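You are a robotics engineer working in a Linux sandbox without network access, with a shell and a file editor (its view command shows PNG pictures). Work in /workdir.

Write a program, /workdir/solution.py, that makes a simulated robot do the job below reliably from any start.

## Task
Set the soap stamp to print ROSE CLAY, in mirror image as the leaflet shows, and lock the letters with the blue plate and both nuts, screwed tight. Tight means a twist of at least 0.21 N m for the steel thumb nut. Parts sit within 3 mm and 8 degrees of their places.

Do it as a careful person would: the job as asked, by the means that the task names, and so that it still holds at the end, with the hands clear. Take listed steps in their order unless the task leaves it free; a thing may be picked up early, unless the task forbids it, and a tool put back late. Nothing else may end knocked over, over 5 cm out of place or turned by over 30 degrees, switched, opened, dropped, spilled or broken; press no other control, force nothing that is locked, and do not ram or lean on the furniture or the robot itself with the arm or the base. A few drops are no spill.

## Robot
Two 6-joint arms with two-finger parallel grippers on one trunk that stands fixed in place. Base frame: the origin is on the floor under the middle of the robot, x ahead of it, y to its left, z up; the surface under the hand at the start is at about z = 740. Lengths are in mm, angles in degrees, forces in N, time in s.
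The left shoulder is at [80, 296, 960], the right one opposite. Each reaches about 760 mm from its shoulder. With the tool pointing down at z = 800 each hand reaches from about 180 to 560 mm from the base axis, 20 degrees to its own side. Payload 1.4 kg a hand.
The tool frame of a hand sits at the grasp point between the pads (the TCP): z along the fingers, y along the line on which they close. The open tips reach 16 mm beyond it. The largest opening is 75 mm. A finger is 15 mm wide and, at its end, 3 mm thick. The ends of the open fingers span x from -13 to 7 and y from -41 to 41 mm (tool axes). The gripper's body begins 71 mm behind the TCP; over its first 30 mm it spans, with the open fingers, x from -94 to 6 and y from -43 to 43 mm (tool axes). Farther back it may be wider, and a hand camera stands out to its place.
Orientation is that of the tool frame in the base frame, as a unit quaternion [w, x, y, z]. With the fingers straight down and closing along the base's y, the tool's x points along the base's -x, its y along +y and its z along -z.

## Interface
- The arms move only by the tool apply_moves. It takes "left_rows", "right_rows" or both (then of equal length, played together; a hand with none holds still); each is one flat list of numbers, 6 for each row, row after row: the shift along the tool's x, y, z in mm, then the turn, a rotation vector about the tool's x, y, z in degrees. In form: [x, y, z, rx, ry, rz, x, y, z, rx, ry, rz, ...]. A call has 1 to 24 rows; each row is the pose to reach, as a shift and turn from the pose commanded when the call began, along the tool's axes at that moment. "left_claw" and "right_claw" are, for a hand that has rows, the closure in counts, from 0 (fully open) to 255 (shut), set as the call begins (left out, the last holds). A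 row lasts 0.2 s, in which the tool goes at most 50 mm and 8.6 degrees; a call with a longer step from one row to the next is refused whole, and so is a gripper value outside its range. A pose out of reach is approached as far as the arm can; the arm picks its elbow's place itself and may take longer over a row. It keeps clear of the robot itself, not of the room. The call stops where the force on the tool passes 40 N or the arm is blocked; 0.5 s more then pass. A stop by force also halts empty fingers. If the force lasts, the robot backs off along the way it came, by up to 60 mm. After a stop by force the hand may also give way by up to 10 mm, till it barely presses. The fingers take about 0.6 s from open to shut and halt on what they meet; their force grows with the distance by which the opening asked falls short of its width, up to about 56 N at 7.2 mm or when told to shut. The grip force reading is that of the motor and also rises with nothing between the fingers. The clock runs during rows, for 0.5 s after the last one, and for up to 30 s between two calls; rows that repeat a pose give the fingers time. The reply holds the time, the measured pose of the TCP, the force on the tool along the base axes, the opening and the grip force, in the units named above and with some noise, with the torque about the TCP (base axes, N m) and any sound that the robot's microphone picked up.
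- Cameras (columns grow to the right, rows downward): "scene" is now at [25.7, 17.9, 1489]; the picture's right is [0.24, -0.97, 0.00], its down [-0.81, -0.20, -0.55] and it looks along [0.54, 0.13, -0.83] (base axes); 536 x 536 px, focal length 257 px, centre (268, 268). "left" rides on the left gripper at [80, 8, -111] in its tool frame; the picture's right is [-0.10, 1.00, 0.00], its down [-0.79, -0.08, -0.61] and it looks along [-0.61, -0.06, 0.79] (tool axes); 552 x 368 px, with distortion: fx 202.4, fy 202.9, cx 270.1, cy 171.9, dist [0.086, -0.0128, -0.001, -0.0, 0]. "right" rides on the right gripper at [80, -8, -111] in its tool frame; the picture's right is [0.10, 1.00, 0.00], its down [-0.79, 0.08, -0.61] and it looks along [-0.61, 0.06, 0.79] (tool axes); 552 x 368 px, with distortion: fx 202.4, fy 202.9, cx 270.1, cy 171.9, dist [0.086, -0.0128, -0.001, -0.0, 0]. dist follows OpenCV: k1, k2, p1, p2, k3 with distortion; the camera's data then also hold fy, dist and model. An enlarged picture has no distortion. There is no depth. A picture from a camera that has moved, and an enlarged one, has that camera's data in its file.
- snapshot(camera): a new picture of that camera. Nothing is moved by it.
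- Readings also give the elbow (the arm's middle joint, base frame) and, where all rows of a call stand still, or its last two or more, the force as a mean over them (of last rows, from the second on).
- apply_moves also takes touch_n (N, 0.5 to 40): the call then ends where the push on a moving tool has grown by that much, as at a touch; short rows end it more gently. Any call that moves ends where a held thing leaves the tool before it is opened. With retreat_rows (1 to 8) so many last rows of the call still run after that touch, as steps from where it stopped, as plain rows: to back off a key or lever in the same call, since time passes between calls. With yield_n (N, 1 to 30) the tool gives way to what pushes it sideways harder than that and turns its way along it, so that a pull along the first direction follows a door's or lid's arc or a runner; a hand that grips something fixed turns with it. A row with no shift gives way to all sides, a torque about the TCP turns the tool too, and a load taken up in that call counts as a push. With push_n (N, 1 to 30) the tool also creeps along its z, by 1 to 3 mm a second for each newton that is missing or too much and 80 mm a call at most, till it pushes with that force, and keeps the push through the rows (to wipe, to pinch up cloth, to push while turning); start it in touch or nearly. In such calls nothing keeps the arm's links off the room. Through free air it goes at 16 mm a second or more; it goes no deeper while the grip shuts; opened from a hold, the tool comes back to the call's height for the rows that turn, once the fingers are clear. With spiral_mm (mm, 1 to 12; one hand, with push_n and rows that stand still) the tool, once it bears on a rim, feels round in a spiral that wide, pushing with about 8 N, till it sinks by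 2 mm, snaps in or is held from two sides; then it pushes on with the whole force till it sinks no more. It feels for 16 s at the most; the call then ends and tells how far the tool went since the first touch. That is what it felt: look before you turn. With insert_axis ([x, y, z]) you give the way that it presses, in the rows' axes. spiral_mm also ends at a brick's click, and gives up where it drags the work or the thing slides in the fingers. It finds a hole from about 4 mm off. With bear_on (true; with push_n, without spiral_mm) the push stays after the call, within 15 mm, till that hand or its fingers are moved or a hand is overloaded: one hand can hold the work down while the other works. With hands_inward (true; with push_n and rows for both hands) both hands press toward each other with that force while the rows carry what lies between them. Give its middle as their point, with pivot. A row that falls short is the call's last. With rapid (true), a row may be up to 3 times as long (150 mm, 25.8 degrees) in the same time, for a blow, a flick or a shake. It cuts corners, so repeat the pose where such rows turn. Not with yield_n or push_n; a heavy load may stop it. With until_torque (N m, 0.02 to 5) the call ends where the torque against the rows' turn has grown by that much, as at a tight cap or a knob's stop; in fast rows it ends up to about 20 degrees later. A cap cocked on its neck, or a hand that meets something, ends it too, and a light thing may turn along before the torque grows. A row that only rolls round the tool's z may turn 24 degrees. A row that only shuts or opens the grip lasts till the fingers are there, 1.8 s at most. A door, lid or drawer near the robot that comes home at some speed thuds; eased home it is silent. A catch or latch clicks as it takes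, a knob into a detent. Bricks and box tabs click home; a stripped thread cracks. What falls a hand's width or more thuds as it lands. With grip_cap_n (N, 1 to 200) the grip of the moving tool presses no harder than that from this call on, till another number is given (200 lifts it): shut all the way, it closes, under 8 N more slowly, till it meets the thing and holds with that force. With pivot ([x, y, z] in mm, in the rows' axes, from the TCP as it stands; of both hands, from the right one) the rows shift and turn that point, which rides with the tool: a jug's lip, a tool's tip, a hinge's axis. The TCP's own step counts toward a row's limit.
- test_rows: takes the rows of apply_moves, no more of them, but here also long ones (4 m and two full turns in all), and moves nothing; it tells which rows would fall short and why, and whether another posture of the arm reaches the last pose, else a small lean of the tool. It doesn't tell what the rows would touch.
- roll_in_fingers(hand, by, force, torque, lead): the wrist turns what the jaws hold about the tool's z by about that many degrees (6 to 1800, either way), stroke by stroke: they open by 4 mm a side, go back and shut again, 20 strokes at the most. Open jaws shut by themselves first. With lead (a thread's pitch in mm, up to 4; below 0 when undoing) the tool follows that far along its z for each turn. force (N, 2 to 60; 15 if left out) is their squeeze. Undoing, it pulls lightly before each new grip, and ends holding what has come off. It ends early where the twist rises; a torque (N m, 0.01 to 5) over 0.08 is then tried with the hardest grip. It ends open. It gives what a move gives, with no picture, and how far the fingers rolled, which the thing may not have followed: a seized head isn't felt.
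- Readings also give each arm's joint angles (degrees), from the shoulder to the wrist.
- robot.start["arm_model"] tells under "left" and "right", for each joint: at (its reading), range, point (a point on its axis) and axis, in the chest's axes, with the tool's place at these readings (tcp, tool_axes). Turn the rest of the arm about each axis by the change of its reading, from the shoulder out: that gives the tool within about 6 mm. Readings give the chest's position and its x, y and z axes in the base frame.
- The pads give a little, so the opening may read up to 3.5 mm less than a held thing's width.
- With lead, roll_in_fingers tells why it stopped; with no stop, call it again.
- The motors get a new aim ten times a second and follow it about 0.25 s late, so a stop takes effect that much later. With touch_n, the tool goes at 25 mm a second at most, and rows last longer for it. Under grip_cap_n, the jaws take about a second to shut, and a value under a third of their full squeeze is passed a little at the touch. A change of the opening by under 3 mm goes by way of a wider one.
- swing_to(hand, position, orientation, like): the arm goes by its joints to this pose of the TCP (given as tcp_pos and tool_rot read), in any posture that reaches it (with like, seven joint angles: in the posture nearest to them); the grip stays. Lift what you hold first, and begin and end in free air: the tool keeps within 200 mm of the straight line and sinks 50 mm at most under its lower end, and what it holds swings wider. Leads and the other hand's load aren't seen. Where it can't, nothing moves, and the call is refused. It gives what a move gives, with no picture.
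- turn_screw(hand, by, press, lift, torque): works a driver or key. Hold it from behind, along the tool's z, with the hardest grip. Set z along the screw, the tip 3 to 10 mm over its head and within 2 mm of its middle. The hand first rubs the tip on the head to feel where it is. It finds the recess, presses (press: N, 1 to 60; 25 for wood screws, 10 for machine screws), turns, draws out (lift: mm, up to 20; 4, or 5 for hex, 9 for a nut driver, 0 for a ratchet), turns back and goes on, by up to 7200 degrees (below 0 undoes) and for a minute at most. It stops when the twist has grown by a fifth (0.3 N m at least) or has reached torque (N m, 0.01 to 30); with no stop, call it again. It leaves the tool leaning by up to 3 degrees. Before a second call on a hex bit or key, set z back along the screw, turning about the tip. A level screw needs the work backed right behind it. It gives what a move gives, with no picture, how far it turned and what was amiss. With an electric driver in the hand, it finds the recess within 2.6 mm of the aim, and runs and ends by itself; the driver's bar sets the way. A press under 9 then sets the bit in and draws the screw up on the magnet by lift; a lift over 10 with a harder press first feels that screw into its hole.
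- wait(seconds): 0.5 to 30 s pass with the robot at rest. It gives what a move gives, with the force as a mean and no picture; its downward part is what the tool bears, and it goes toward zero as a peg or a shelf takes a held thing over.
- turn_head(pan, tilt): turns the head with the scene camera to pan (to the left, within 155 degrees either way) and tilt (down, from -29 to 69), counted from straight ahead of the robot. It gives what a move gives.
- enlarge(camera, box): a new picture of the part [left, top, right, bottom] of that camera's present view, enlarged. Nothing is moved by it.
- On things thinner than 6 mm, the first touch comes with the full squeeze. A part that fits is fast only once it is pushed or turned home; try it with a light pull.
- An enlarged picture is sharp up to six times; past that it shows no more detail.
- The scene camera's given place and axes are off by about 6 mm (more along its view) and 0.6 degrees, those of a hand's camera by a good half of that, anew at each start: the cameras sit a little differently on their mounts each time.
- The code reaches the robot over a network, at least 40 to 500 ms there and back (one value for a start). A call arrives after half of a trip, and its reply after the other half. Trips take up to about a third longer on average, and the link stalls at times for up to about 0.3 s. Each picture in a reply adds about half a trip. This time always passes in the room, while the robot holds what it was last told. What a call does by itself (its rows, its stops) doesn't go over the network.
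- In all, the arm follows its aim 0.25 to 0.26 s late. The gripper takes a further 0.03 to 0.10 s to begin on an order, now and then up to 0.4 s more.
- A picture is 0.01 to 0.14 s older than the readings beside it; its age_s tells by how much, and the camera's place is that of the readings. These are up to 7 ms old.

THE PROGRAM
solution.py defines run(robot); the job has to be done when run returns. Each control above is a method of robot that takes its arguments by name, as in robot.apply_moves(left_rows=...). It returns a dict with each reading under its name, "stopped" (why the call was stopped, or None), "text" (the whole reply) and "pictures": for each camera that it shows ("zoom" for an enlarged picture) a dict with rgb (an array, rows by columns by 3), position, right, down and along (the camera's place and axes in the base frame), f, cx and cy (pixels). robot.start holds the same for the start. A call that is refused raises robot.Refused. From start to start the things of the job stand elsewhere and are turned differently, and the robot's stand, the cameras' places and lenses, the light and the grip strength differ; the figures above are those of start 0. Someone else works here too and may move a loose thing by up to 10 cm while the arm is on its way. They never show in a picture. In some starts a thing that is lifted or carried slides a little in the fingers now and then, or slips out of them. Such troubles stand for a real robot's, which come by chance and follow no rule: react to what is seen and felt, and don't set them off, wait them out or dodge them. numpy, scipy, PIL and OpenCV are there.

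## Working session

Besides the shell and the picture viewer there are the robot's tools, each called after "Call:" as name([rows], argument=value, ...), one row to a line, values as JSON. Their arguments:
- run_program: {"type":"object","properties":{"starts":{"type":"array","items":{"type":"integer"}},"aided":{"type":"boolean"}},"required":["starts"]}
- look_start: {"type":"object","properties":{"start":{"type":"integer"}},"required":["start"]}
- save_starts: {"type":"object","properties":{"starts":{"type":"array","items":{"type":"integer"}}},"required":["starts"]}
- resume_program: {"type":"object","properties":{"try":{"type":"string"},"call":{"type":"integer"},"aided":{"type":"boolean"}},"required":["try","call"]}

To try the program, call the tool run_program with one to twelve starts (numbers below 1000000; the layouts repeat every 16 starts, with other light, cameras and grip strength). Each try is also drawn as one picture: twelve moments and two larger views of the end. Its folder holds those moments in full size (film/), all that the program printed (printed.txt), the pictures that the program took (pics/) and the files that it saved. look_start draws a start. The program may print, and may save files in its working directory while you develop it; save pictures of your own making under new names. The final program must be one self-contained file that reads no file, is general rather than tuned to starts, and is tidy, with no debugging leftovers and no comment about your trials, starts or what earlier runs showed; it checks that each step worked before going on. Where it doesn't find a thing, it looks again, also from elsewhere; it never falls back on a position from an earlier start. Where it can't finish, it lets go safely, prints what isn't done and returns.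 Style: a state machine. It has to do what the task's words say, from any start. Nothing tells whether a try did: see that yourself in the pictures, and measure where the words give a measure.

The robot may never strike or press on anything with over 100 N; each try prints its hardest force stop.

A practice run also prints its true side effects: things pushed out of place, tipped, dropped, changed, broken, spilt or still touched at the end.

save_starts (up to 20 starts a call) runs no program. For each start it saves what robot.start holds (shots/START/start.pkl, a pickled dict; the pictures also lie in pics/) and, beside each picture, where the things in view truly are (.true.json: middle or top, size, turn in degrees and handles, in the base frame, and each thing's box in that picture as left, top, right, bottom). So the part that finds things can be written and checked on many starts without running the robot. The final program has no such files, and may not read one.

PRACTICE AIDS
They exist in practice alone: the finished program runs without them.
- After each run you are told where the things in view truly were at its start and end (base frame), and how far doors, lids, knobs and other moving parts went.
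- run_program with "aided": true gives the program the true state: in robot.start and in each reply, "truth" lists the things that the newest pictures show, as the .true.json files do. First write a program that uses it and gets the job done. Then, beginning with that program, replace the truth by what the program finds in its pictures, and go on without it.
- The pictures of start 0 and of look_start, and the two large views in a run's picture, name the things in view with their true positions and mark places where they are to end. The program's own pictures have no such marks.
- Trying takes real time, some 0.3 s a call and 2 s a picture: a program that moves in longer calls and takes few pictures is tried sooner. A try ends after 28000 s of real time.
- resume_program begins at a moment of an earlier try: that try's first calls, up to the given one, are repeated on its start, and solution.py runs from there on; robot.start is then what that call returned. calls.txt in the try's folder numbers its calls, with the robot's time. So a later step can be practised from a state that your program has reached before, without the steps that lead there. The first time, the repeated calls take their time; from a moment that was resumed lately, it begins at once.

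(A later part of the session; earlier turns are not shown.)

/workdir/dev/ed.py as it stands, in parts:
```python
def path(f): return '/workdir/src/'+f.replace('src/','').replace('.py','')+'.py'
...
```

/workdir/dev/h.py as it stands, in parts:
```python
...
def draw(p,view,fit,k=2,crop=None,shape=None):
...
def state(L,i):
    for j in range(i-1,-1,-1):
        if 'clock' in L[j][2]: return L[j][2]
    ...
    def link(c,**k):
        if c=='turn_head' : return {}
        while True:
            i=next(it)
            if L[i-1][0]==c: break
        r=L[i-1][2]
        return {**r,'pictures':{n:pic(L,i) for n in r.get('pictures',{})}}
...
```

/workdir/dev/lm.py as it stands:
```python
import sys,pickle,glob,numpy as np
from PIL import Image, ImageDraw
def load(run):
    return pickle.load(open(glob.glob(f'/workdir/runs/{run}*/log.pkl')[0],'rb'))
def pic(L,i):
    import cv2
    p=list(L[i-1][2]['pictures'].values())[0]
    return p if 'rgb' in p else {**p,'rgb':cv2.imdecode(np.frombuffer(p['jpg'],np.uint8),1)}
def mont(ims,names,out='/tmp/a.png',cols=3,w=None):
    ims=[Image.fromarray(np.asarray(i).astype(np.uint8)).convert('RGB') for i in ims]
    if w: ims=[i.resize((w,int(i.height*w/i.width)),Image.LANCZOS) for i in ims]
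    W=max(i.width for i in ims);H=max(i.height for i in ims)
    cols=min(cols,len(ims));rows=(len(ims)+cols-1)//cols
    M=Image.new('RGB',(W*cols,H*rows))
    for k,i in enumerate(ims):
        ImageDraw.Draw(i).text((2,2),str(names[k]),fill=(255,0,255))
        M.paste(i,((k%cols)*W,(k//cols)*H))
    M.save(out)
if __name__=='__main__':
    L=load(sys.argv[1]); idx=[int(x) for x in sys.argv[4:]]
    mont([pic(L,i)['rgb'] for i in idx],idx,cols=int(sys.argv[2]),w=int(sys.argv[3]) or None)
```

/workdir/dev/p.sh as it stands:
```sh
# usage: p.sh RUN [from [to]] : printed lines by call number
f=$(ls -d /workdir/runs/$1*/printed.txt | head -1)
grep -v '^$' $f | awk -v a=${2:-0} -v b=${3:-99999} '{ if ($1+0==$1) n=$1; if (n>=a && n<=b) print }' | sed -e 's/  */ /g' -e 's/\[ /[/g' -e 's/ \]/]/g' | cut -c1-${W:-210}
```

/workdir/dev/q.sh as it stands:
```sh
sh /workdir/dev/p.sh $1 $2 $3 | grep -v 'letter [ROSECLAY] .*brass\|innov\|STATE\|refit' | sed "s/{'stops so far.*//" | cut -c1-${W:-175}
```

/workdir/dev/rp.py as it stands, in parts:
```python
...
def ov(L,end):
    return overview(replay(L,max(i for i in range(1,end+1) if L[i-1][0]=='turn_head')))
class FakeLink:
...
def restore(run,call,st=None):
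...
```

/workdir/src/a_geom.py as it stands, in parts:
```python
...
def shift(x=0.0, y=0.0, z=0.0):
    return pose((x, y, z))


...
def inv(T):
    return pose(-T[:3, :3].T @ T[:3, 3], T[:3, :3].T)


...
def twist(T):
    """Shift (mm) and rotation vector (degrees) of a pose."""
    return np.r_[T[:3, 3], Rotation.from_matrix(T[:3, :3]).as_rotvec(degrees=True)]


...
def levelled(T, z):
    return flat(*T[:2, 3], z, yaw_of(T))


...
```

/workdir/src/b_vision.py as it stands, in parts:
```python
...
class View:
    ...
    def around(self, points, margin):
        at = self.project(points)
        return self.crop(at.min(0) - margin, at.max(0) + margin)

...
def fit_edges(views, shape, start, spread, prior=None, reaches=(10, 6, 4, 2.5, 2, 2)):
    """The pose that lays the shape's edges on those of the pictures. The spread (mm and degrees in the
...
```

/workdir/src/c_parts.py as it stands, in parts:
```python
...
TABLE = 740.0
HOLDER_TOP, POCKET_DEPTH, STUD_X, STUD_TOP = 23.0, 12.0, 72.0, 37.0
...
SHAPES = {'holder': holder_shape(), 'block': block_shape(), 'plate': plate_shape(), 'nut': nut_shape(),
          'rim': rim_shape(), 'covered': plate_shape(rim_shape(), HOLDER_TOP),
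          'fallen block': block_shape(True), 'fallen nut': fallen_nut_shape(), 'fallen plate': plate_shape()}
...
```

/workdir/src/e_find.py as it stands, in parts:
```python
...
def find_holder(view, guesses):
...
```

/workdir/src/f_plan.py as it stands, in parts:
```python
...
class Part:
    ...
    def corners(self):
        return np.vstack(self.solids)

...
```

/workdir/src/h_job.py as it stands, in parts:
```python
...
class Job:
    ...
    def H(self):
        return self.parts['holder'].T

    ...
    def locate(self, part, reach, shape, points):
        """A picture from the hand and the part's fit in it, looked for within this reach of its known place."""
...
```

```bash
cd /workdir && cat > /tmp/t1.py <<'E'
from rp import *
L=load('026_start45')
v=ov(L,20)
mont([np.clip(v.rgb*130,0,255),pic(L,22)['rgb']],['ov',22],cols=1,w=1100)
for i in (22,):
    print([ (t['name'],t['centre'],t['yaw']) for t in L[i-1][2]['truth']])
E
PYTHONPATH=dev python3 /tmp/t1.py
```

```text
Traceback (most recent call last):
  File "/tmp/t1.py", line 1, in <module>
    from rp import *
  File "/tmp/rp.py", line 2, in <module>
    from h import *
  File "/workdir/dev/h.py", line 7, in <module>
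    for f in sorted(glob.glob('/workdir/src/[a-y]_*.py')): exec(compile(open(f).read(),f,'exec'))
                                                           ~~~~^^^^^^^^^^^^^^^^^^^^^^^^^^^^^^^^^^
  File "/workdir/src/a_geom.py", line 7, in <module>
    import cv2
ModuleNotFoundError: No module named 'cv2'
```

View /tmp/a.png

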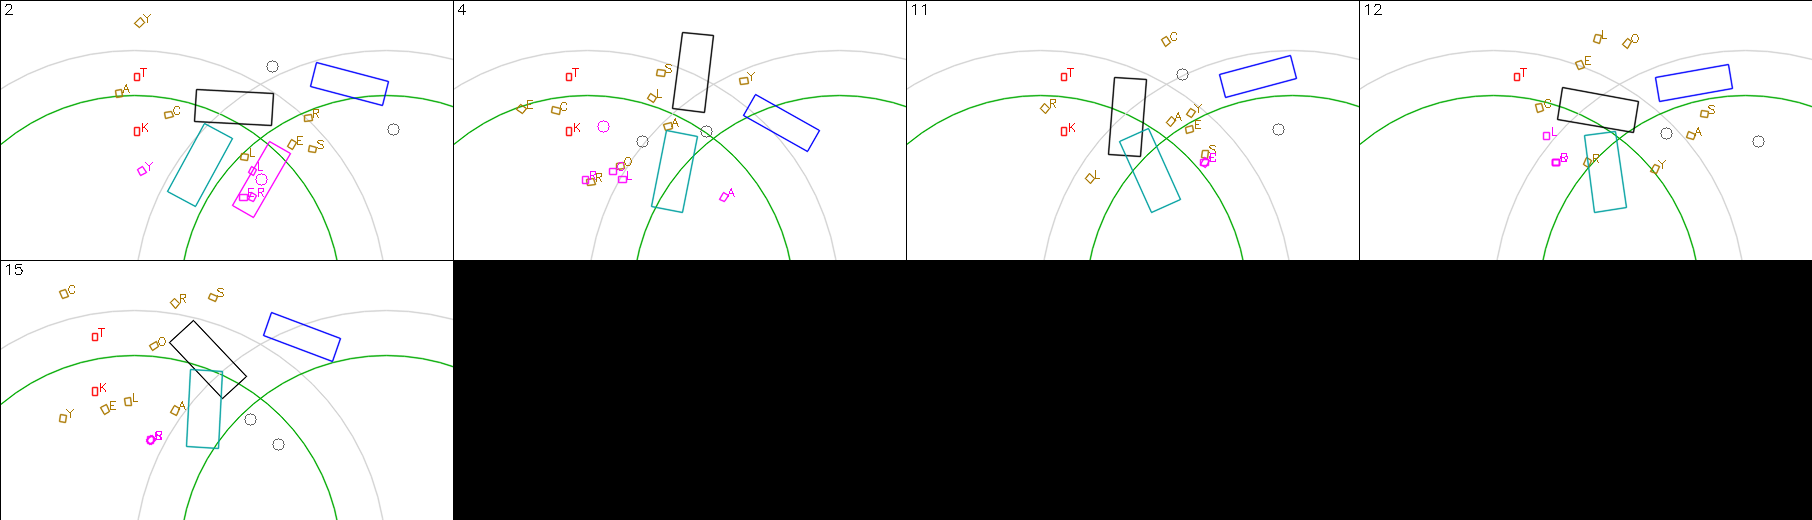

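```bash
cd /workdir && rm -f /tmp/rp.py; cat > dev/py.sh <<'E'
# usage: sh dev/py.sh <<'E' ... E
(echo "import sys; sys.path.insert(0,'/workdir/dev')"; echo "from rp import *"; cat) > /tmp/_x.py; python3 /tmp/_x.py "$@"
E
sh dev/py.sh <<'E'
L=load('026_start45')
v=ov(L,20)
mont([np.clip(v.rgb*130,0,255),pic(L,22)['rgb']],['ov',22],cols=1,w=1000)
for i in (22,):
    print([ (t['name'],t['centre'],t['yaw']) for t in L[i-1][2]['truth']])
E
```

```text
[('stamp holder', [322.0, -101.0, 759.0], 172.0), ('letter r block', [445.0, 101.0, 755.0], 21.0), ('letter o block', [645.0, 74.0, 755.0], 29.0), ('letter s block', [467.0, 64.0, 755.0], 108.0), ('letter e block', [606.0, 276.0, 755.0], 150.0), ('letter c block', [492.0, 118.0, 755.0], -103.0), ('letter l block', [537.0, 247.0, 755.0], 65.0), ('letter a block', [562.0, 377.0, 755.0], -145.0), ('letter y block', [711.0, 352.0, 755.0], 60.0), ('keeper plate', [573.0, 10.0, 759.0], -82.0), ('steel thumb nut', [416.0, 45.0, 749.0], -140.0), ('steel thumb nut', [467.0, 209.0, 749.0], 11.0), ('plate rest', [573.0, 10.0, 748.0], -82.0)]
```

View /tmp/a.png

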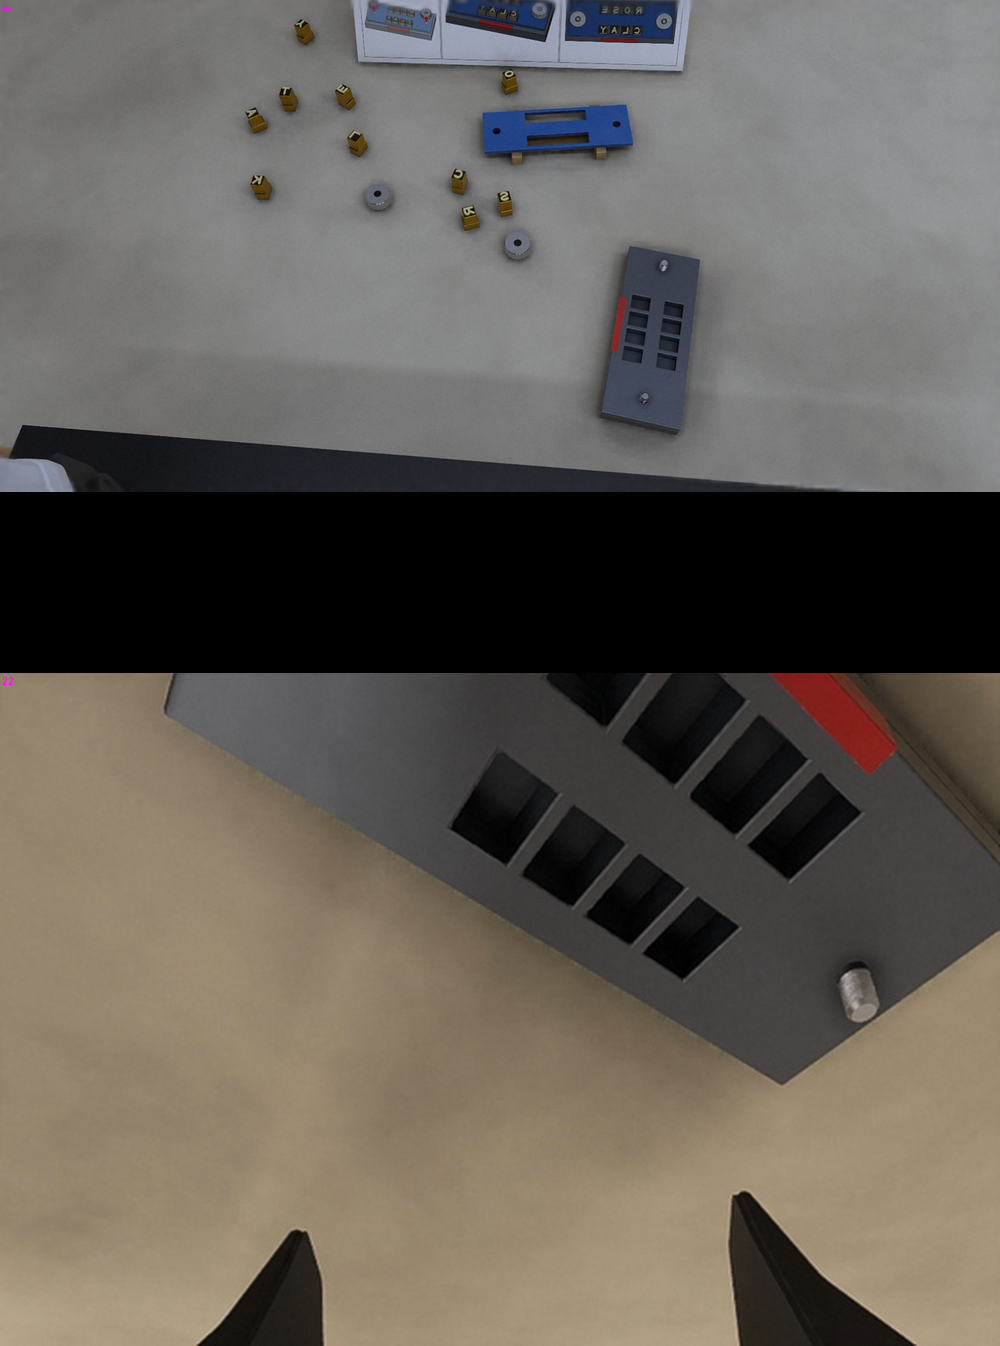

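```bash
cd /workdir && sh dev/py.sh <<'E'
job=restore('026_start45',20,'pick'); L=job.link.L
arm=job.arm=job.arms[0]
ims=[]
for reach in (45,70):
    job.link=arm.link=FakeLink(L,21); job.link.readings=state(L,22)
    part=job.parts['holder']
    print(arm.tool, arm.mount)
    view,fit=job.locate(part,reach,SHAPES['holder'],corners((-70, -38, HOLDER_TOP), (70, 38, HOLDER_TOP)))
    print(reach,fit.support,twist(inv(part.T)@fit.T),view.f,view.centre,view.size)
    ims.append(draw(pic(L,22),view,fit))
mont(ims,[45,70],cols=2,w=800)
print(L[21][1])
E
```

```text
restored 20 pick
[[ -0.5    0.85   0.18 309.4 ]
 [  0.79   0.53  -0.3  -98.6 ]
 [ -0.35  -0.    -0.94 867.8 ]
 [  0.     0.     0.     1.  ]] [[  -0.1    -0.79   -0.61   76.34]
 [   1.     -0.08   -0.06    7.71]
 [  -0.     -0.61    0.79 -110.  ]
 [   0.      0.      0.      1.  ]]
45 0.3514626206831258 [ -4.16 -12.33  -5.35  -3.25  -4.91  -0.05] 444.8 [286.7 363.3] [552 372]
[[ -0.5    0.85   0.18 309.4 ]
 [  0.79   0.53  -0.3  -98.6 ]
 [ -0.35  -0.    -0.94 867.8 ]
 [  0.     0.     0.     1.  ]] [[  -0.1    -0.79   -0.61   76.34]
 [   1.     -0.08   -0.06    7.71]
 [  -0.     -0.61    0.79 -110.  ]
 [   0.      0.      0.      1.  ]]
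70 0.9249973417706572 [ -4.87 -46.86  -3.98  -5.49  -4.63   0.06] 444.8 [286.7 363.3] [552 372]
{'camera': 'left', 'box': [135, 0, 394, 173]}
```

View /tmp/a.png

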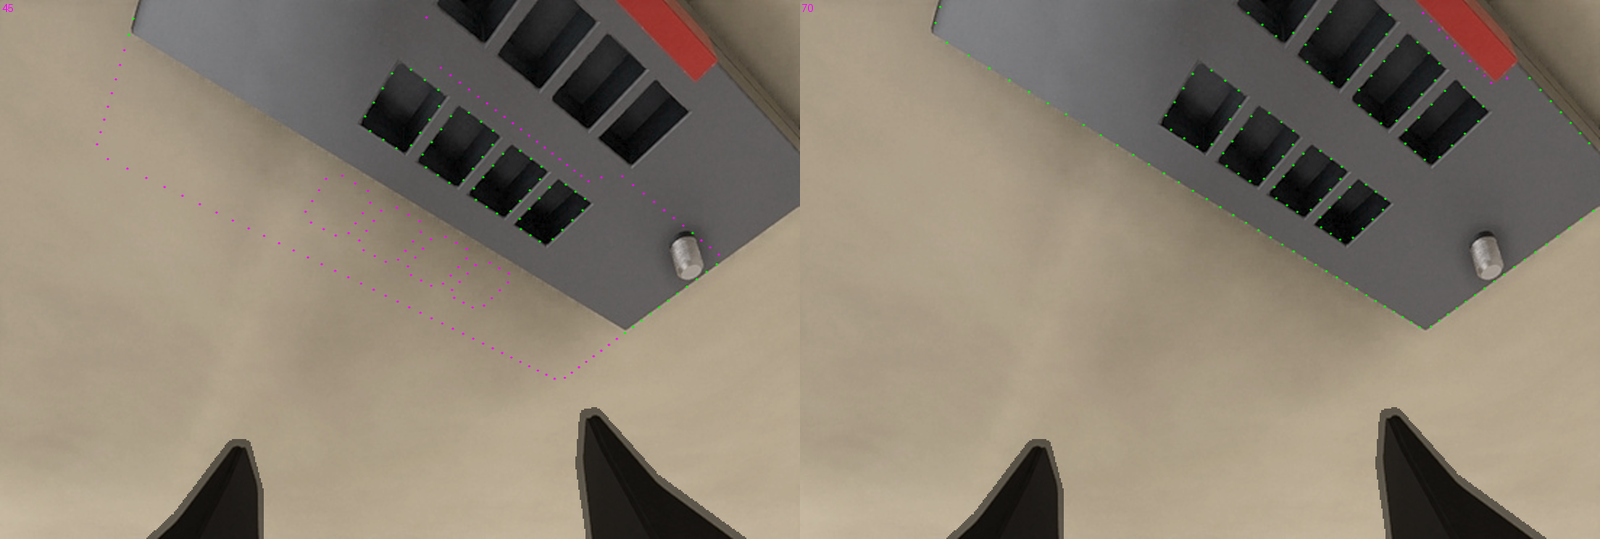

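```bash
cd /workdir && cat dev/tr.py; python3 dev/tr.py 026_start33 0 420 'letter r block' | cut -c1-150| head -50; W=230 sh dev/q.sh 026_start33 72 99
```

```text
import sys; sys.path.insert(0,'/workdir/dev')
from lm import *
L=load(sys.argv[1]); lo,hi=int(sys.argv[2]),int(sys.argv[3]); names=sys.argv[4:]
last=None
for i in range(lo,hi+1):
    c,a,r=L[i-1]
    s=' '.join(f"{t['name'].replace('letter ','').replace(' block','').split()[-1]}{[int(x) for x in t['centre']]}y{t['yaw']:.0f}t{t.get('tilt')}" for t in r.get('truth',[]) if any(n in t['name'] for n in names))
    if s!=last: print(i,c[:5],s)
    last=s
0 enlar r[684, 88, 747]y-60t90
1 snaps r[667, 161, 755]y-1t0
28 apply r[663, 160, 834]y0t2
29 apply r[662, 161, 833]y0t2
30 apply r[684, 88, 747]y-60t90
73 plate 0.99 [-213.67 241.36 17.15 0.73 -0.71 -95.05] [-209.75 241.35 23. 0.73 -0.71 -95.05]
73 stray block [487.66 78.29 749.] [np.float64(0.9467940354833797), np.float64(0.8786298979301842), np.float64(0.47852990171389936), np.float64(0.5459929918224754)]
73 stray block [683.18 81.35 749.] [np.float64(0.9110698304614242), np.float64(0.7767045874984897), np.float64(0.5248680464764202), np.float64(0.48929196831827126)]
73 SURVEY K(471,341,740,-89) T(601,340,740,-88) holder(362,145,740,162) rest(489,-151,740,67) plate(489,-151,756,67) O*(348,132,751,162) E(550,348,740,-77) Y(593,126,740,-170) A(492,16,740,-172) C(493,153,740,-85) L(619,46,740,-10
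73 MOVE R right 8.58 tilt -45.5 [332.31 20. 740. 0. 0. 120.]
74 116.2s r n14 {} [477.9 -156.6 867.] err [2.7 -0.4 2.] [0.2 -0.2 -0.] F [-0.9 0. 1.3] op 75.2 
75 sight plate 45 0.98 211 [3.46 4.48 -3.43 2.28 -0.52 -0.46]
76 120.9s r n16 {'right_claw': 133} [492. 64.8 805.1] err [-0.4 -0.4 0.8] [-0.1 0. -0.5] F [-1.4 -1. 0.9] op 36.0 
77 sight R 15 0.83 79 [-6.75 -1.12 0.18 -2.47 4.92 -3.38]
77 MOVE R right 9.09 tilt -50.33 [332.31 20. 740. 0. 0. 120.]
78 124.4s r n9 {'right_claw': 133} [493.3 66.6 810.2] err [1.2 1.3 3.4] [-0.1 -0.2 -0.1] F [-2.1 -1.4 1.4] op 36.0 
79 sight R 15 0.9 92 [0.94 0.44 -1.73 -0.57 0.58 -0.84]
80 127.2s r n7 {} [492.5 67. 762.2] err [1.5 1. 3.4] [0. -0.2 -0.3] F [-3.2 -1.1 1.4] op 36.0 
81 130.2s r n9 {'grip_cap_n': 200, 'right_claw': 255} [487.9 64.6 846.1] err [-2.7 -1.1 -8.7] [-0.4 1. -0.2] F [-0.3 -0.9 -2.4] op 12.8 
82 133.7s r n13 {} [380.2 36.4 856.5] err [-1. -0.1 -4.] [-0.3 0.3 0.2] F [6.5 3.3 -0.4] op 12.8 
83 137.1s r n13 {} [333.1 18.7 813.6] err [0. -0.1 0.7] [-0.3 -0.2 0.2] F [0.1 0.4 0.4] op 12.8 
84 held R 0.98 28 [-1.24 -0.02 -2.47 -0.14 0.66 0.48] open 12.8
85 139.9s r n7 {} [333. 20.2 780.4] err [1. -0.5 4.2] [0.2 -0.2 0.] F [-1.9 -0.6 1.6] op 12.8 
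86 141.5s r n4 {} [332.8 23.6 780.1] err [0.8 2.9 12.9] [1.6 0.5 0.1] F [-1.9 -1.2 4.2] op 12.8 
86 TOUCH [4.69 2.09 -3.13 -0.17 1.62 -0.28]
87 142.7s r n2 {} [333.2 23. 780.7] err [0.4 -0.6 0.6] [0. 0.1 -0.1] F [-1.1 -0.5 0.2] op 12.8 
88 145.1s r n7 {'right_claw': 133} [331.9 22.1 809.7] err [-0.7 -1.4 -2.5] [-0.2 0.4 -0.] F [0.6 0. -0.7] op 36.0 
89 149.3s r n17 {'right_claw': 0} [245.7 -479.8 961.2] err [-4.3 0.2 1.3] [0.1 0.2 0.] F [-0.1 0.4 -0.4] op 75.2 
99 plate 0.99 [-213.69 241.34 17.09 0.72 -0.71 -95.05] [-209.73 241.33 23. 0.72 -0.71 -95.05]
99 stray block [683.15 81.35 749.] [np.float64(0.8968062449474724), np.float64(0.7879349589347839), np.float64(0.5262545055712156), np.float64(0.5062420827031184)]
99 SURVEY K(471,341,740,-90) T(601,340,740,-88) holder(362,145,740,162) rest(489,-151,740,67) plate(489,-151,756,67) O*(348,132,751,162) E(550,348,740,-77) Y(593,126,740,-170) A(492,16,740,-172) C(493,153,740,-85) L(619,46,740,-10
99 MOVE S left 0.08 tilt 20.0 None
```

```bash
cd /workdir && python3 dev/tr.py 026_start37 138 320 'letter c block' | cut -c1-150| head -20; W=200 sh dev/q.sh 026_start37 141 166; sh dev/p.sh 026_start37 159 166 | grep sight | cut -c1-150; sh dev/py.sh <<'E'
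L=load('026_start37')
mont([pic(L,i)['rgb'] for i in range(143,166) if L[i-1][0]=='enlarge' and L[i-1][1]['camera']!='scene'],[i for i in range(143,166) if L[i-1][0]=='enlarge' and L[i-1][1]['camera']!='scene'],cols=3,w=500)
E
```

```text
138 apply c[568, 256, 755]y-11t0
147 apply c[496, 228, 755]y-97t126
148 apply c[474, 243, 749]y-68t97
268 apply c[476, 246, 749]y-66t97
314 apply c[475, 246, 751]y-66t89
315 apply c[473, 244, 749]y-74t97
141 sight holder 8 0.93 152 [-0.06 -0.12 1. 1.72 -0.24 -0.35]
141 MOVE C left 0.48 tilt 30.0 None
142 206.6s l n15 {'left_claw': 133} [564.8 256. 810.3] err [0.8 -0.3 3.] [0.2 -0.2 -0.1] F [0.4 0.6 1.6] op 36.0 
143 sight C 15 0.92 59 [-1.32 -1.21 -0.47 0.42 -0.29 -0.49]
144 208.9s l n7 {} [562.3 257.5 774.1] err [0.1 1.5 4.] [0.1 -0.4 0.3] F [-0.4 -0.7 1.] op 36.0 
145 209.8s l n2 {} [561.3 256.4 771.2] err [-1.5 2.3 2.2] [0.1 -0.1 0.3] F [-3. 0.3 -0.7] op 36.0 
146 210.8s l n2 {} [564. 254.7 773.7] err [-0.5 1.3 3.] [0.2 -0.4 0.1] F [-3.8 0.3 0.9] op 36.0 
147 213.4s l n9 {'grip_cap_n': 200, 'left_claw': 255} [563.9 253.3 845.6] err [-0.8 -0.1 -3.] [0.1 0.4 0.2] F [0.1 -0.4 -1.7] op 0.0 
pick: the jaws have missed C
148 215.4s l n6 {'left_claw': 221} [564.6 252.9 846.] err [-0.1 -0.5 -2.6] [0.1 0.1 0.2] F [2.6 0.1 -0.6] op 10.1 
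149 218.7s l n13 {'left_claw': 0} [253.4 480.5 959.5] err [3.4 0.4 -0.5] [-0.1 0.1 0.2] F [1.8 1.1 0.5] op 74.9 
159 plate 0.99 [179.65 101.29 14.48 0.81 0.26 92.89] [172.77 99.8 23. 0.81 0.26 92.89]
159 stray block [473.22 242.74 749.] [np.float64(0.5715206285646228), np.float64(0.8988519002284322), np.float64(0.9891799997006144), np.float64(0.6885299501362059)]
159 SURVEY K(470,345,740,-89) T(600,344,740,-89) holder(420,-98,740,-18) rest(621,-58,740,75) plate(621,-58,756,75) R*(452,-91,751,-18) O*(434,-85,751,-18) S*(416,-79,751,-18) E*(398,-73,751,-18) L(61
159 MOVE C left 3.0 tilt -136.52 [422.88 164.99 746.85 90.73 52.38 -90.73]
160 227.9s l n15 {'left_claw': 133} [463.6 247.4 807.6] err [-0.2 1.3 0.9] [0.1 0.1 0.4] F [1. 0.6 1.2] op 36.0 
161 sight C 15 0.41 80 [-1.86 -2.21 4.08 -2.91 0.85 1.12]
162 sight C 40 0.49 65 [-5.81 -12.32 15.73 4.52 0.46 -0.84]
164 sight C 15 0.4 80 [-1.55 -2.26 4.26 -2.96 0.74 1.15]
165 sight C 40 0.39 80 [-5.58 -12.39 15.84 4.46 0.62 -0.45]
pick: C is not where it was
166 232.7s l n8 {'left_claw': 99} [462.8 247.6 848.4] err [-1.2 1.5 -2.6] [0.2 0.5 0.] F [0.3 0.3 -0.3] op 46.1 
161 sight C 15 0.41 80 [-1.86 -2.21 4.08 -2.91 0.85 1.12]
162 sight C 40 0.49 65 [-5.81 -12.32 15.73 4.52 0.46 -0.84]
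164 sight C 15 0.4 80 [-1.55 -2.26 4.26 -2.96 0.74 1.15]
165 sight C 40 0.39 80 [-5.58 -12.39 15.84 4.46 0.62 -0.45]
```

View /tmp/a.png

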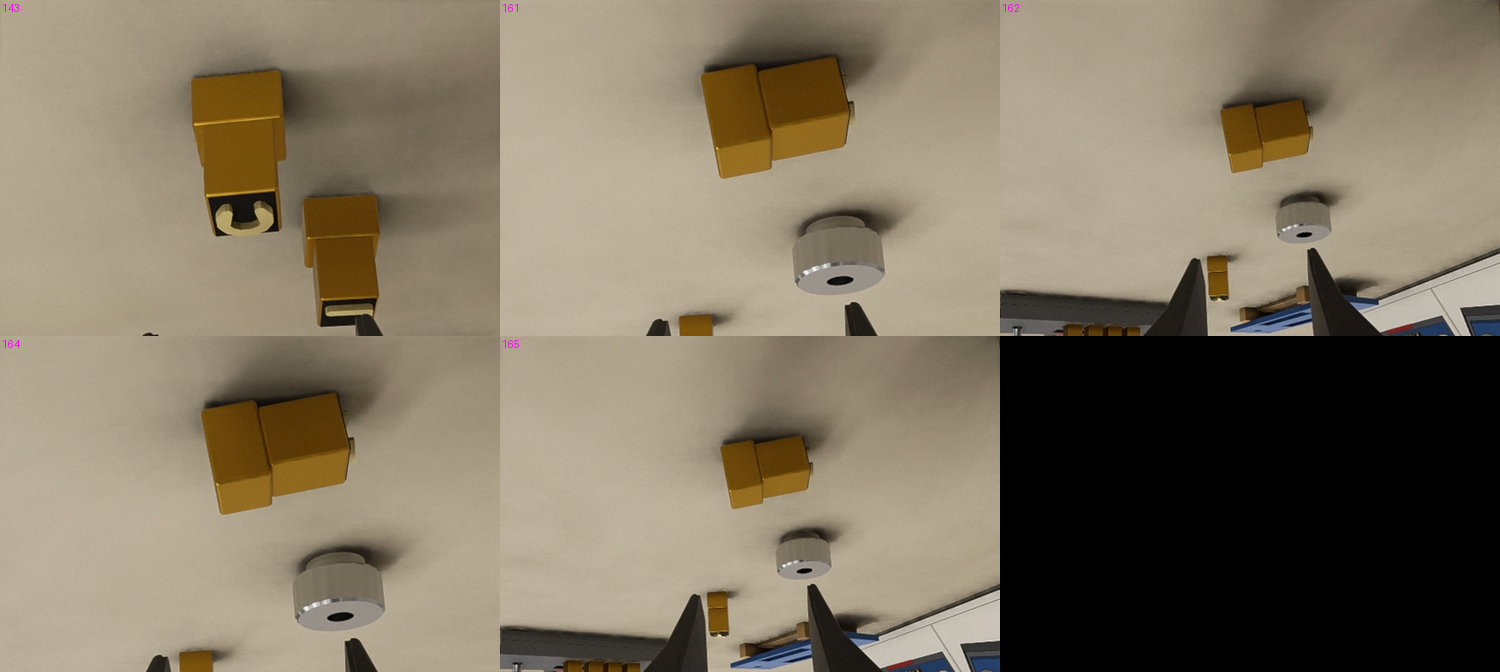

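```bash
cd /workdir && python3 dev/tr.py 026_start46 40 150 'letter r block' holder | cut -c1-150| head -12; W=200 sh dev/q.sh 026_start46 64 70; sh dev/p.sh 026_start46 65 70 | grep 'sight\|letter' | cut -c1-150;  python3 dev/tr.py 026_start40 1 430 'letter r block' | cut -c1-150| tr '\n' ';'; echo; python3 dev/tr.py 026_start40 90 200 'letter s block' | cut -c1-150| tr '\n' ';' ; sh dev/p.sh 026_start40 | grep 'stray\|SEARCH' | sed 's/np.float64(\(0\.[0-9][0-9]\)[0-9]*)/\1/g' | cut -c1-100 | head -50; sh dev/py.sh <<'E'
L=load('026_start46'); K=load('026_start40')
c=lambda v,p,r=130:np.clip(v.around([p],r).rgb*130,0,255)
ims=[c(ov(L,65),(411,32,763))]+[pic(L,i)['rgb'] for i in range(66,71) if L[i-1][0]=='enlarge'][:1]
ims+=[np.clip(ov(K,116).rgb*130,0,255)[100:750,400:1500],np.clip(ov(K,252).rgb*130,0,255)[100:750,400:1500]]
mont(ims,range(9),cols=2,w=700)
E
```

```text
40 enlar holder[403, 22, 759]y60t0 r[531, 167, 755]y85t0
51 apply holder[403, 22, 759]y60t0 r[528, 168, 822]y85t1
52 apply holder[403, 22, 759]y60t0 r[412, 32, 821]y84t2
53 apply holder[403, 22, 759]y60t0 r[411, 32, 779]y85t0
65 plate 0.95 [-117.05 -232.73 13.65 -0.23 0.09 54.8] [-118.27 -225.67 23. -0.23 0.09 54.8]
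65 stray block [410.77 44.43 774.] [np.float64(0.7021255017524319), np.float64(0.7255437188040541), np.float64(0.9168202813182559), np.float64(0.8286545737223192)]
65 SURVEY K(470,308,740,-86) T(602,310,740,-87) holder(406,34,740,61) rest(550,-181,740,115) plate(550,-181,756,115) E(654,110,740,53) O(628,61,740,55) A(433,261,740,-150) Y(359,112,740,52) S(595,-35,
65 MOVE R left 2.95 tilt -138.48 [283.27 51.01 746.85 -46.72 80.93 46.72]
66 105.3s l n17 {'left_claw': 133} [410.1 53.7 827.2] err [-0.7 2.1 -0.3] [0.3 0.3 -0.] F [0.3 -0. 1.1] op 36.0 
67 sight R 15 0.62 72 [6.09 -7.39 11.42 -2.5 -1.02 1.75]
69 sight R 15 0.6 72 [6.54 -7.29 11.57 -2.37 -0.74 1.69]
decide: no way found to move R
70 112.0s l n8 {'left_claw': 99} [409.3 53.2 844.4] err [-1.4 1.6 -6.2] [0.5 0.6 0.1] F [-0.1 0. -1.1] op 46.1 
67 sight R 15 0.62 72 [6.09 -7.39 11.42 -2.5 -1.02 1.75]
69 sight R 15 0.6 72 [6.54 -7.29 11.57 -2.37 -0.74 1.69]
1 snaps r[697, 307, 755]y-123t0;32 apply r[693, 307, 825]y-124t2;33 apply r[449, 113, 828]y-124t2;34 apply r[448, 113, 755]y-125t0;51 apply r[443, 115, 832]y-138t1;52 apply r[428, 26, 843]y133t15;53 apply r[541, -128, 752]y28t91;54 apply r[543, -125, 749]y18t97;
90 apply s[472, 119, 755]y-125t0;102 apply s[470, 116, 832]y-125t1;103 apply s[448, -28, 824]y-125t3;104 apply s[359, -58, 749]y-102t97;150 apply s[355, -59, 843]y-102t96;151 apply s[328, -81, 794]y29t18;153 apply s[329, -81, 757]y29t18;154 apply s[330, -82, 757]y30t17;155 apply s[331, -82, 757]y30t17;156 apply s[328, -78, 755]y30t0;196 apply s[326, -79, 835]y30t1;197 apply s[425, -127, 813]y66t17;200 apply s[431, -128, 790]y66t17;65 stray block [547.31 -107.28 749.] [0.62, 0.65, 0.54, 0.68]
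77 stray block [547.3 -107.27 749.] [0.62, 0.67, 0.59, 0.65]
116 stray block [547.3 -107.28 749.] [0.60, 0.66, 0.57, 0.67]
116 stray block [366.24 -40.29 749.] [0.67, 0.95, 0.78, 0.56]
128 stray block [547.41 -107.53 749.] [0.59, 0.64, 0.58, 0.65]
128 stray block [366.29 -40.27 749.] [0.64, 0.96, 0.77, 0.57]
130 SEARCH 290 410 353.7 ['S']
132 SEARCH 290 80 353.7 ['S']
135 SEARCH 290 -250 343.2 ['S']
138 SEARCH 470 410 332.9 ['S']
140 stray block [547.57 -103.08 749.] [0.82, 0.87, 0.72, 0.82]
140 SEARCH 470 80 327.3 []
167 stray block [547.29 -107.27 749.] [0.60, 0.66, 0.57, 0.67]
179 stray block [547.32 -107.27 749.] [0.58, 0.57, 0.58, 0.65]
181 SEARCH 290 410 354.6 ['R']
183 SEARCH 290 80 353.7 ['R']
186 SEARCH 290 -250 344.8 ['R']
189 SEARCH 470 410 331.5 ['R']
191 stray block [547.11 -103.14 749.] [0.88, 0.88, 0.77, 0.80]
191 SEARCH 470 80 331.5 []
252 stray block [318.58 91.69 749.] [0.69, 0.86, 0.53, 0.60]
252 stray block [547.26 -107.28 749.] [0.63, 0.66, 0.60, 0.69]
264 stray block [318.57 91.72 749.] [0.73, 0.86, 0.58, 0.59]
264 stray block [547.3 -107.27 749.] [0.61, 0.66, 0.55, 0.69]
266 SEARCH 290 410 354.6 ['C']
268 SEARCH 290 80 354.6 ['C']
271 SEARCH 290 -250 345.3 ['C']
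274 SEARCH 470 410 332.9 ['C']
276 stray block [547.24 -103.86 749.] [0.65, 0.69, 0.79, 0.71]
276 SEARCH 470 80 331.5 []
299 stray block [547.28 -107.28 749.] [0.59, 0.67, 0.57, 0.68]
311 stray block [547.28 -107.26 749.] [0.61, 0.61, 0.57, 0.65]
313 SEARCH 290 410 354.7 ['R']
315 SEARCH 290 80 352.7 ['R']
318 SEARCH 290 -250 346.1 ['R']
321 SEARCH 470 410 331.5 ['R']
323 stray block [547.58 -103.79 749.] [0.71, 0.72, 0.83, 0.72]
323 SEARCH 470 80 330.1 []
402 stray block [547.6 -107.32 749.] [0.61, 0.66, 0.56, 0.65]
440 stray block [547.61 -107.32 749.] [0.60, 0.57, 0.57, 0.63]
452 stray block [547.69 -107.57 749.] [0.59, 0.70, 0.58, 0.63]
464 stray block [547.66 -107.58 749.] [0.59, 0.68, 0.56, 0.65]
474 stray block [547.61 -107.59 749.] [0.60, 0.68, 0.61, 0.67]
484 stray block [547.58 -107.34 749.] [0.60, 0.66, 0.56, 0.68]
496 stray block [547.6 -107.33 749.] [0.60, 0.64, 0.56, 0.63]
508 stray block [547.65 -107.59 749.] [0.60, 0.67, 0.56, 0.66]
518 stray block [547.57 -107.33 749.] [0.59, 0.69, 0.57, 0.67]
528 stray block [547.69 -107.59 749.] [0.60, 0.72, 0.56, 0.69]
538 stray block [547.67 -107.59 749.] [0.63, 0.58, 0.55, 0.67]
550 stray block [547.56 -107.3 749.] [0.71, 0.66, 0.57, 0.63]
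```

View /tmp/a.png

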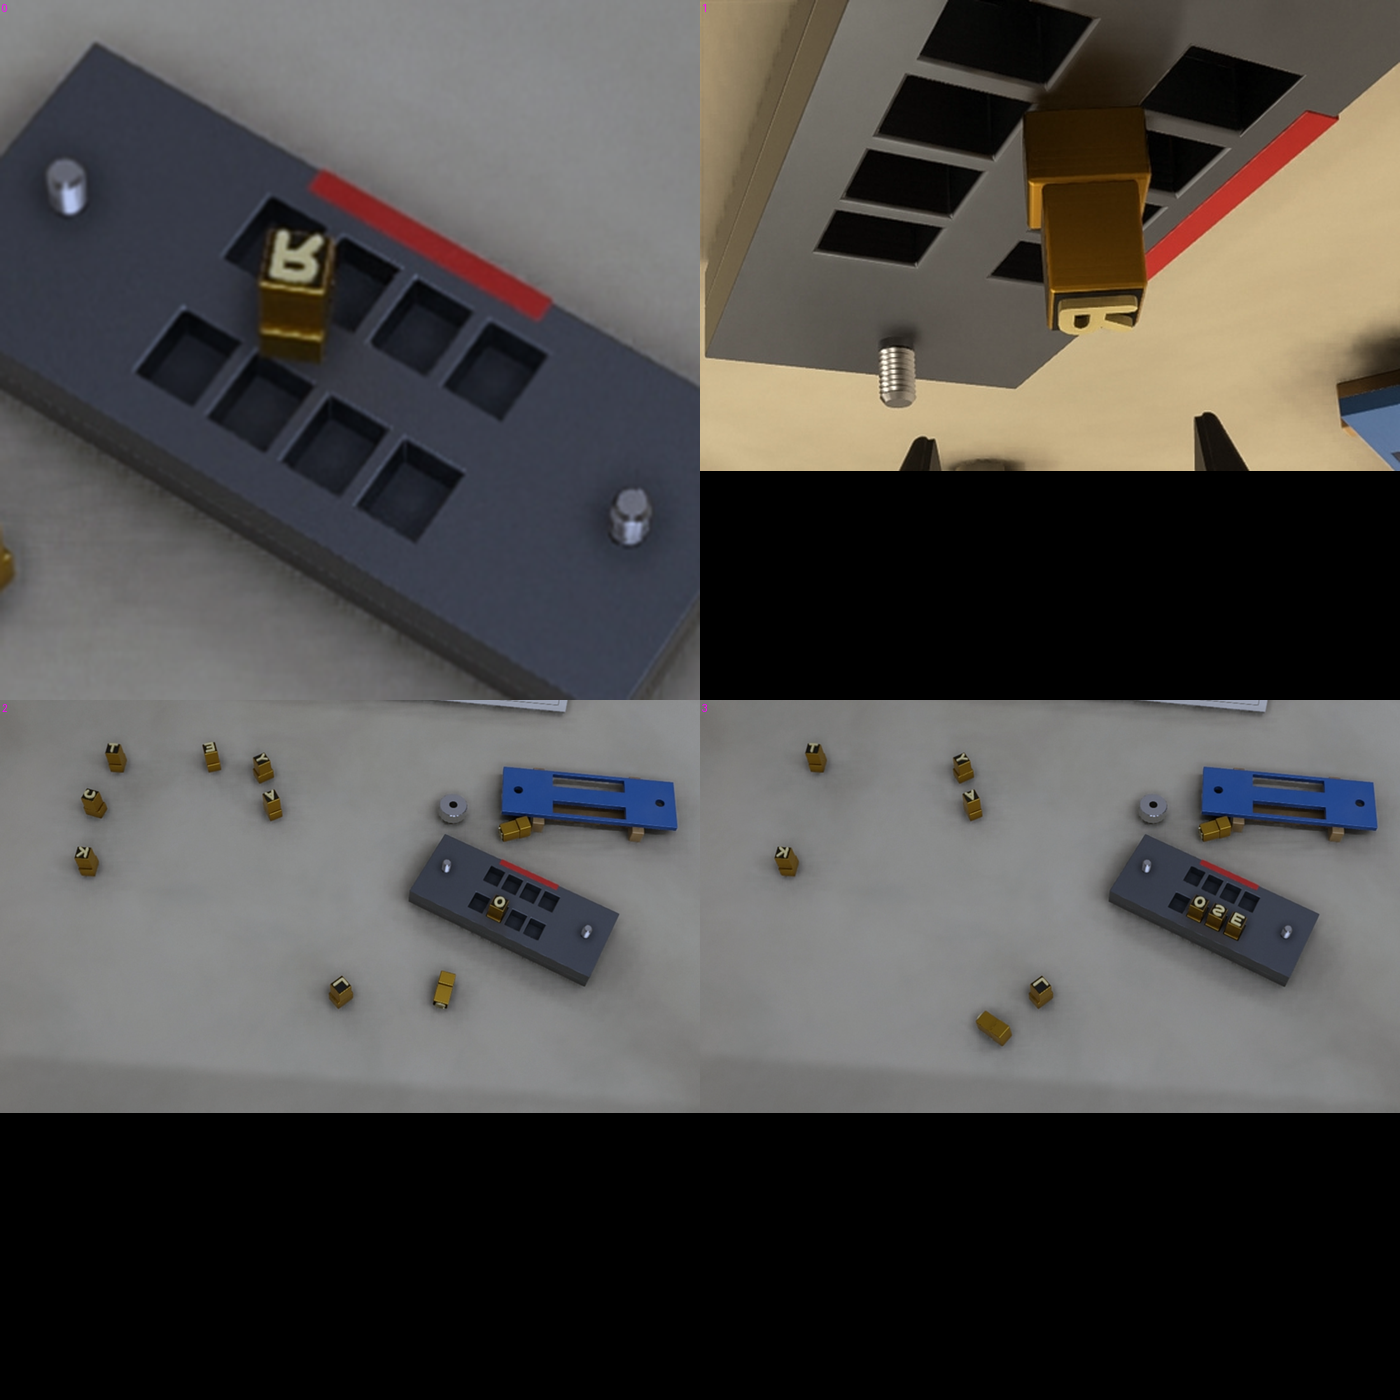

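```bash
cd /workdir && sh dev/p.sh 026_start39 372 405 | grep 'plate\|stud' | cut -c1-200; ls runs | awk -F_ '{print $1}' | uniq -c | tr '\n' ' '; for r in runs/02[236]*; do n=$(grep -c 'not in the jaws\|have missed\|held thing left' $r/printed.txt); [ $n -gt 0 ] && echo $r $(grep -B1 '^[a-z_]*: .*\(not in the jaws\|have missed\|held thing left\)' $r/printed.txt | cut -c1-40| tr '\n' '|'); done
```

```text
384 plate 0.64 [0.07 -2.83 19.39 3.98 -0.43 0.24] [-0.64 -1.48 23. 3.98 -0.43 0.24]
384 SURVEY K(475,340,740,-87) T(605,341,740,-88) holder(297,143,740,89) rest(493,-134,740,108) plate(300,143,759,89,t4) R*(281,172,751,89) O*(280,153,751,89) S*(280,134,751,89) E*(280,115,751,89) C*(3
decide: no way found to move plate
384 STATE recover plate
384 STATE survey plate
394 plate 0.63 [0.06 -2.81 19.42 4.01 -0.4 0.23] [-0.64 -1.48 23. 4.01 -0.4 0.23]
394 SURVEY K(475,340,740,-87) T(605,341,740,-88) holder(297,143,740,89) rest(493,-134,740,108) plate(300,143,759,89,t4) R*(281,172,751,89) O*(280,153,751,89) S*(280,134,751,89) E*(280,115,751,89) C*(3
394 STATE decide plate
decide: no way found to move plate
394 STATE recover plate
394 STATE survey plate
404 plate 0.63 [0.06 -2.85 19.35 3.96 -0.49 0.27] [-0.66 -1.49 23. 3.96 -0.49 0.27]
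404 stud 72.0 0.35 0.67 [0.05 0.17 6.26]
404 stud -72.0 0.27 0.85 [-0.02 -0.02 8.36]
404 SURVEY K(475,340,740,-87) T(605,341,740,-87) holder(297,143,740,89) rest(493,-134,740,108) plate*(297,143,763,89) R*(281,172,751,89) O*(280,153,751,89) S*(280,134,751,89) E*(280,115,751,89) C*(315
404 STATE decide plate
      1 002       1 003       1 004       1 005       1 006       1 007       6 008       1 009       1 010       1 011       1 012       1 013       1 014       1 015       1 016       2 017       2 018       1 019       2 020       1 021       4 022      12 023       1 024       1 025       6 026 runs/023_start22 90 121.4s l n9 {'grip_cap_n': 200, 'le|pick: the jaws have missed O|
runs/023_start27 237 489.6s r n8 {'grip_cap_n': 200, 'r|pick: the jaws have missed nut 1|
runs/023_start31 351 755.4s l n5 {'grip_cap_n': 200, 'l|tighten: stopped in row 5 (left hand): t|
runs/026_start33 119 201.6s l n22 {} [431.8 152.5 860.4|set_letter: stopped in row 16 (left hand|--|161 270.4s l n9 {'grip_cap_n': 200, 'l|pick: the jaws have missed R|
runs/026_start37 147 213.4s l n9 {'grip_cap_n': 200, 'l|pick: the jaws have missed C|
runs/026_start40 53 67.2s l n14 {} [456.8 -56.7 824.8] |set_letter: R is not in the jaws|
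```

```bash
cd /workdir && cat dev/ed.py; grep -h 'plate height' runs/02[2-6]*/printed.txt | awk '{printf "%s ", $4}'; echo; grep -h '   rim' runs/02[2-6]*/printed.txt | awk '{printf "%s/%s ", $3,$4}'; sh dev/py.sh <<'E'
L=load('026_start39')
v=ov(L,384)
fit=find_holder(v,[]); v.camera = shift(z=TABLE - fit.T[2, 3]) @ v.camera; H=levelled(fit.T,TABLE); print(fit.support)
f=fit_edges([v],SHAPES['plate'],H@shift(z=HOLDER_TOP),[1,1,2,.5,.5,.5],reaches=(4,3,2,2)); print(f.support,twist(inv(H)@f.T))
w=v.around([H[:3,3]],220); f=fit_edges([w],SHAPES['plate'],H@shift(z=HOLDER_TOP),[1,1,2,.5,.5,.5],reaches=(4,3,2,2))
mont([draw(dict(rgb=np.clip(w.rgb*130,0,255).astype(np.uint8)),w,f)],[0])
E
```

```text
def path(f): return '/workdir/src/'+f.replace('src/','').replace('.py','')+'.py'
def sub(f,a,b,n=1):
    p=path(f); s=open(p).read()
    assert a in s,(f,a[:60]); open(p,'w').write(s.replace(a,b) if n==0 else s.replace(a,b,n))
def between(f,a,b,new):
    p=path(f); s=open(p).read(); i=s.index(a); j=s.index(b,i) if b else len(s); open(p,'w').write(s[:i]+new+s[j:])
-0.58 -0.27 -0.27 -0.27 0.15 -0.11 -0.58 0.01 0.01 -0.03 -0.06 
0.93/82 0.98/79 0.9/83 0.86/82 0.99/86 0.98/81 0.98/85 0.98/88 0.96/78 0.99/79 0.99/86 0.726427435003945
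0.6771355971494424 [-0.48 -0.35 23.25 -0.4   0.2  -0.  ]
```

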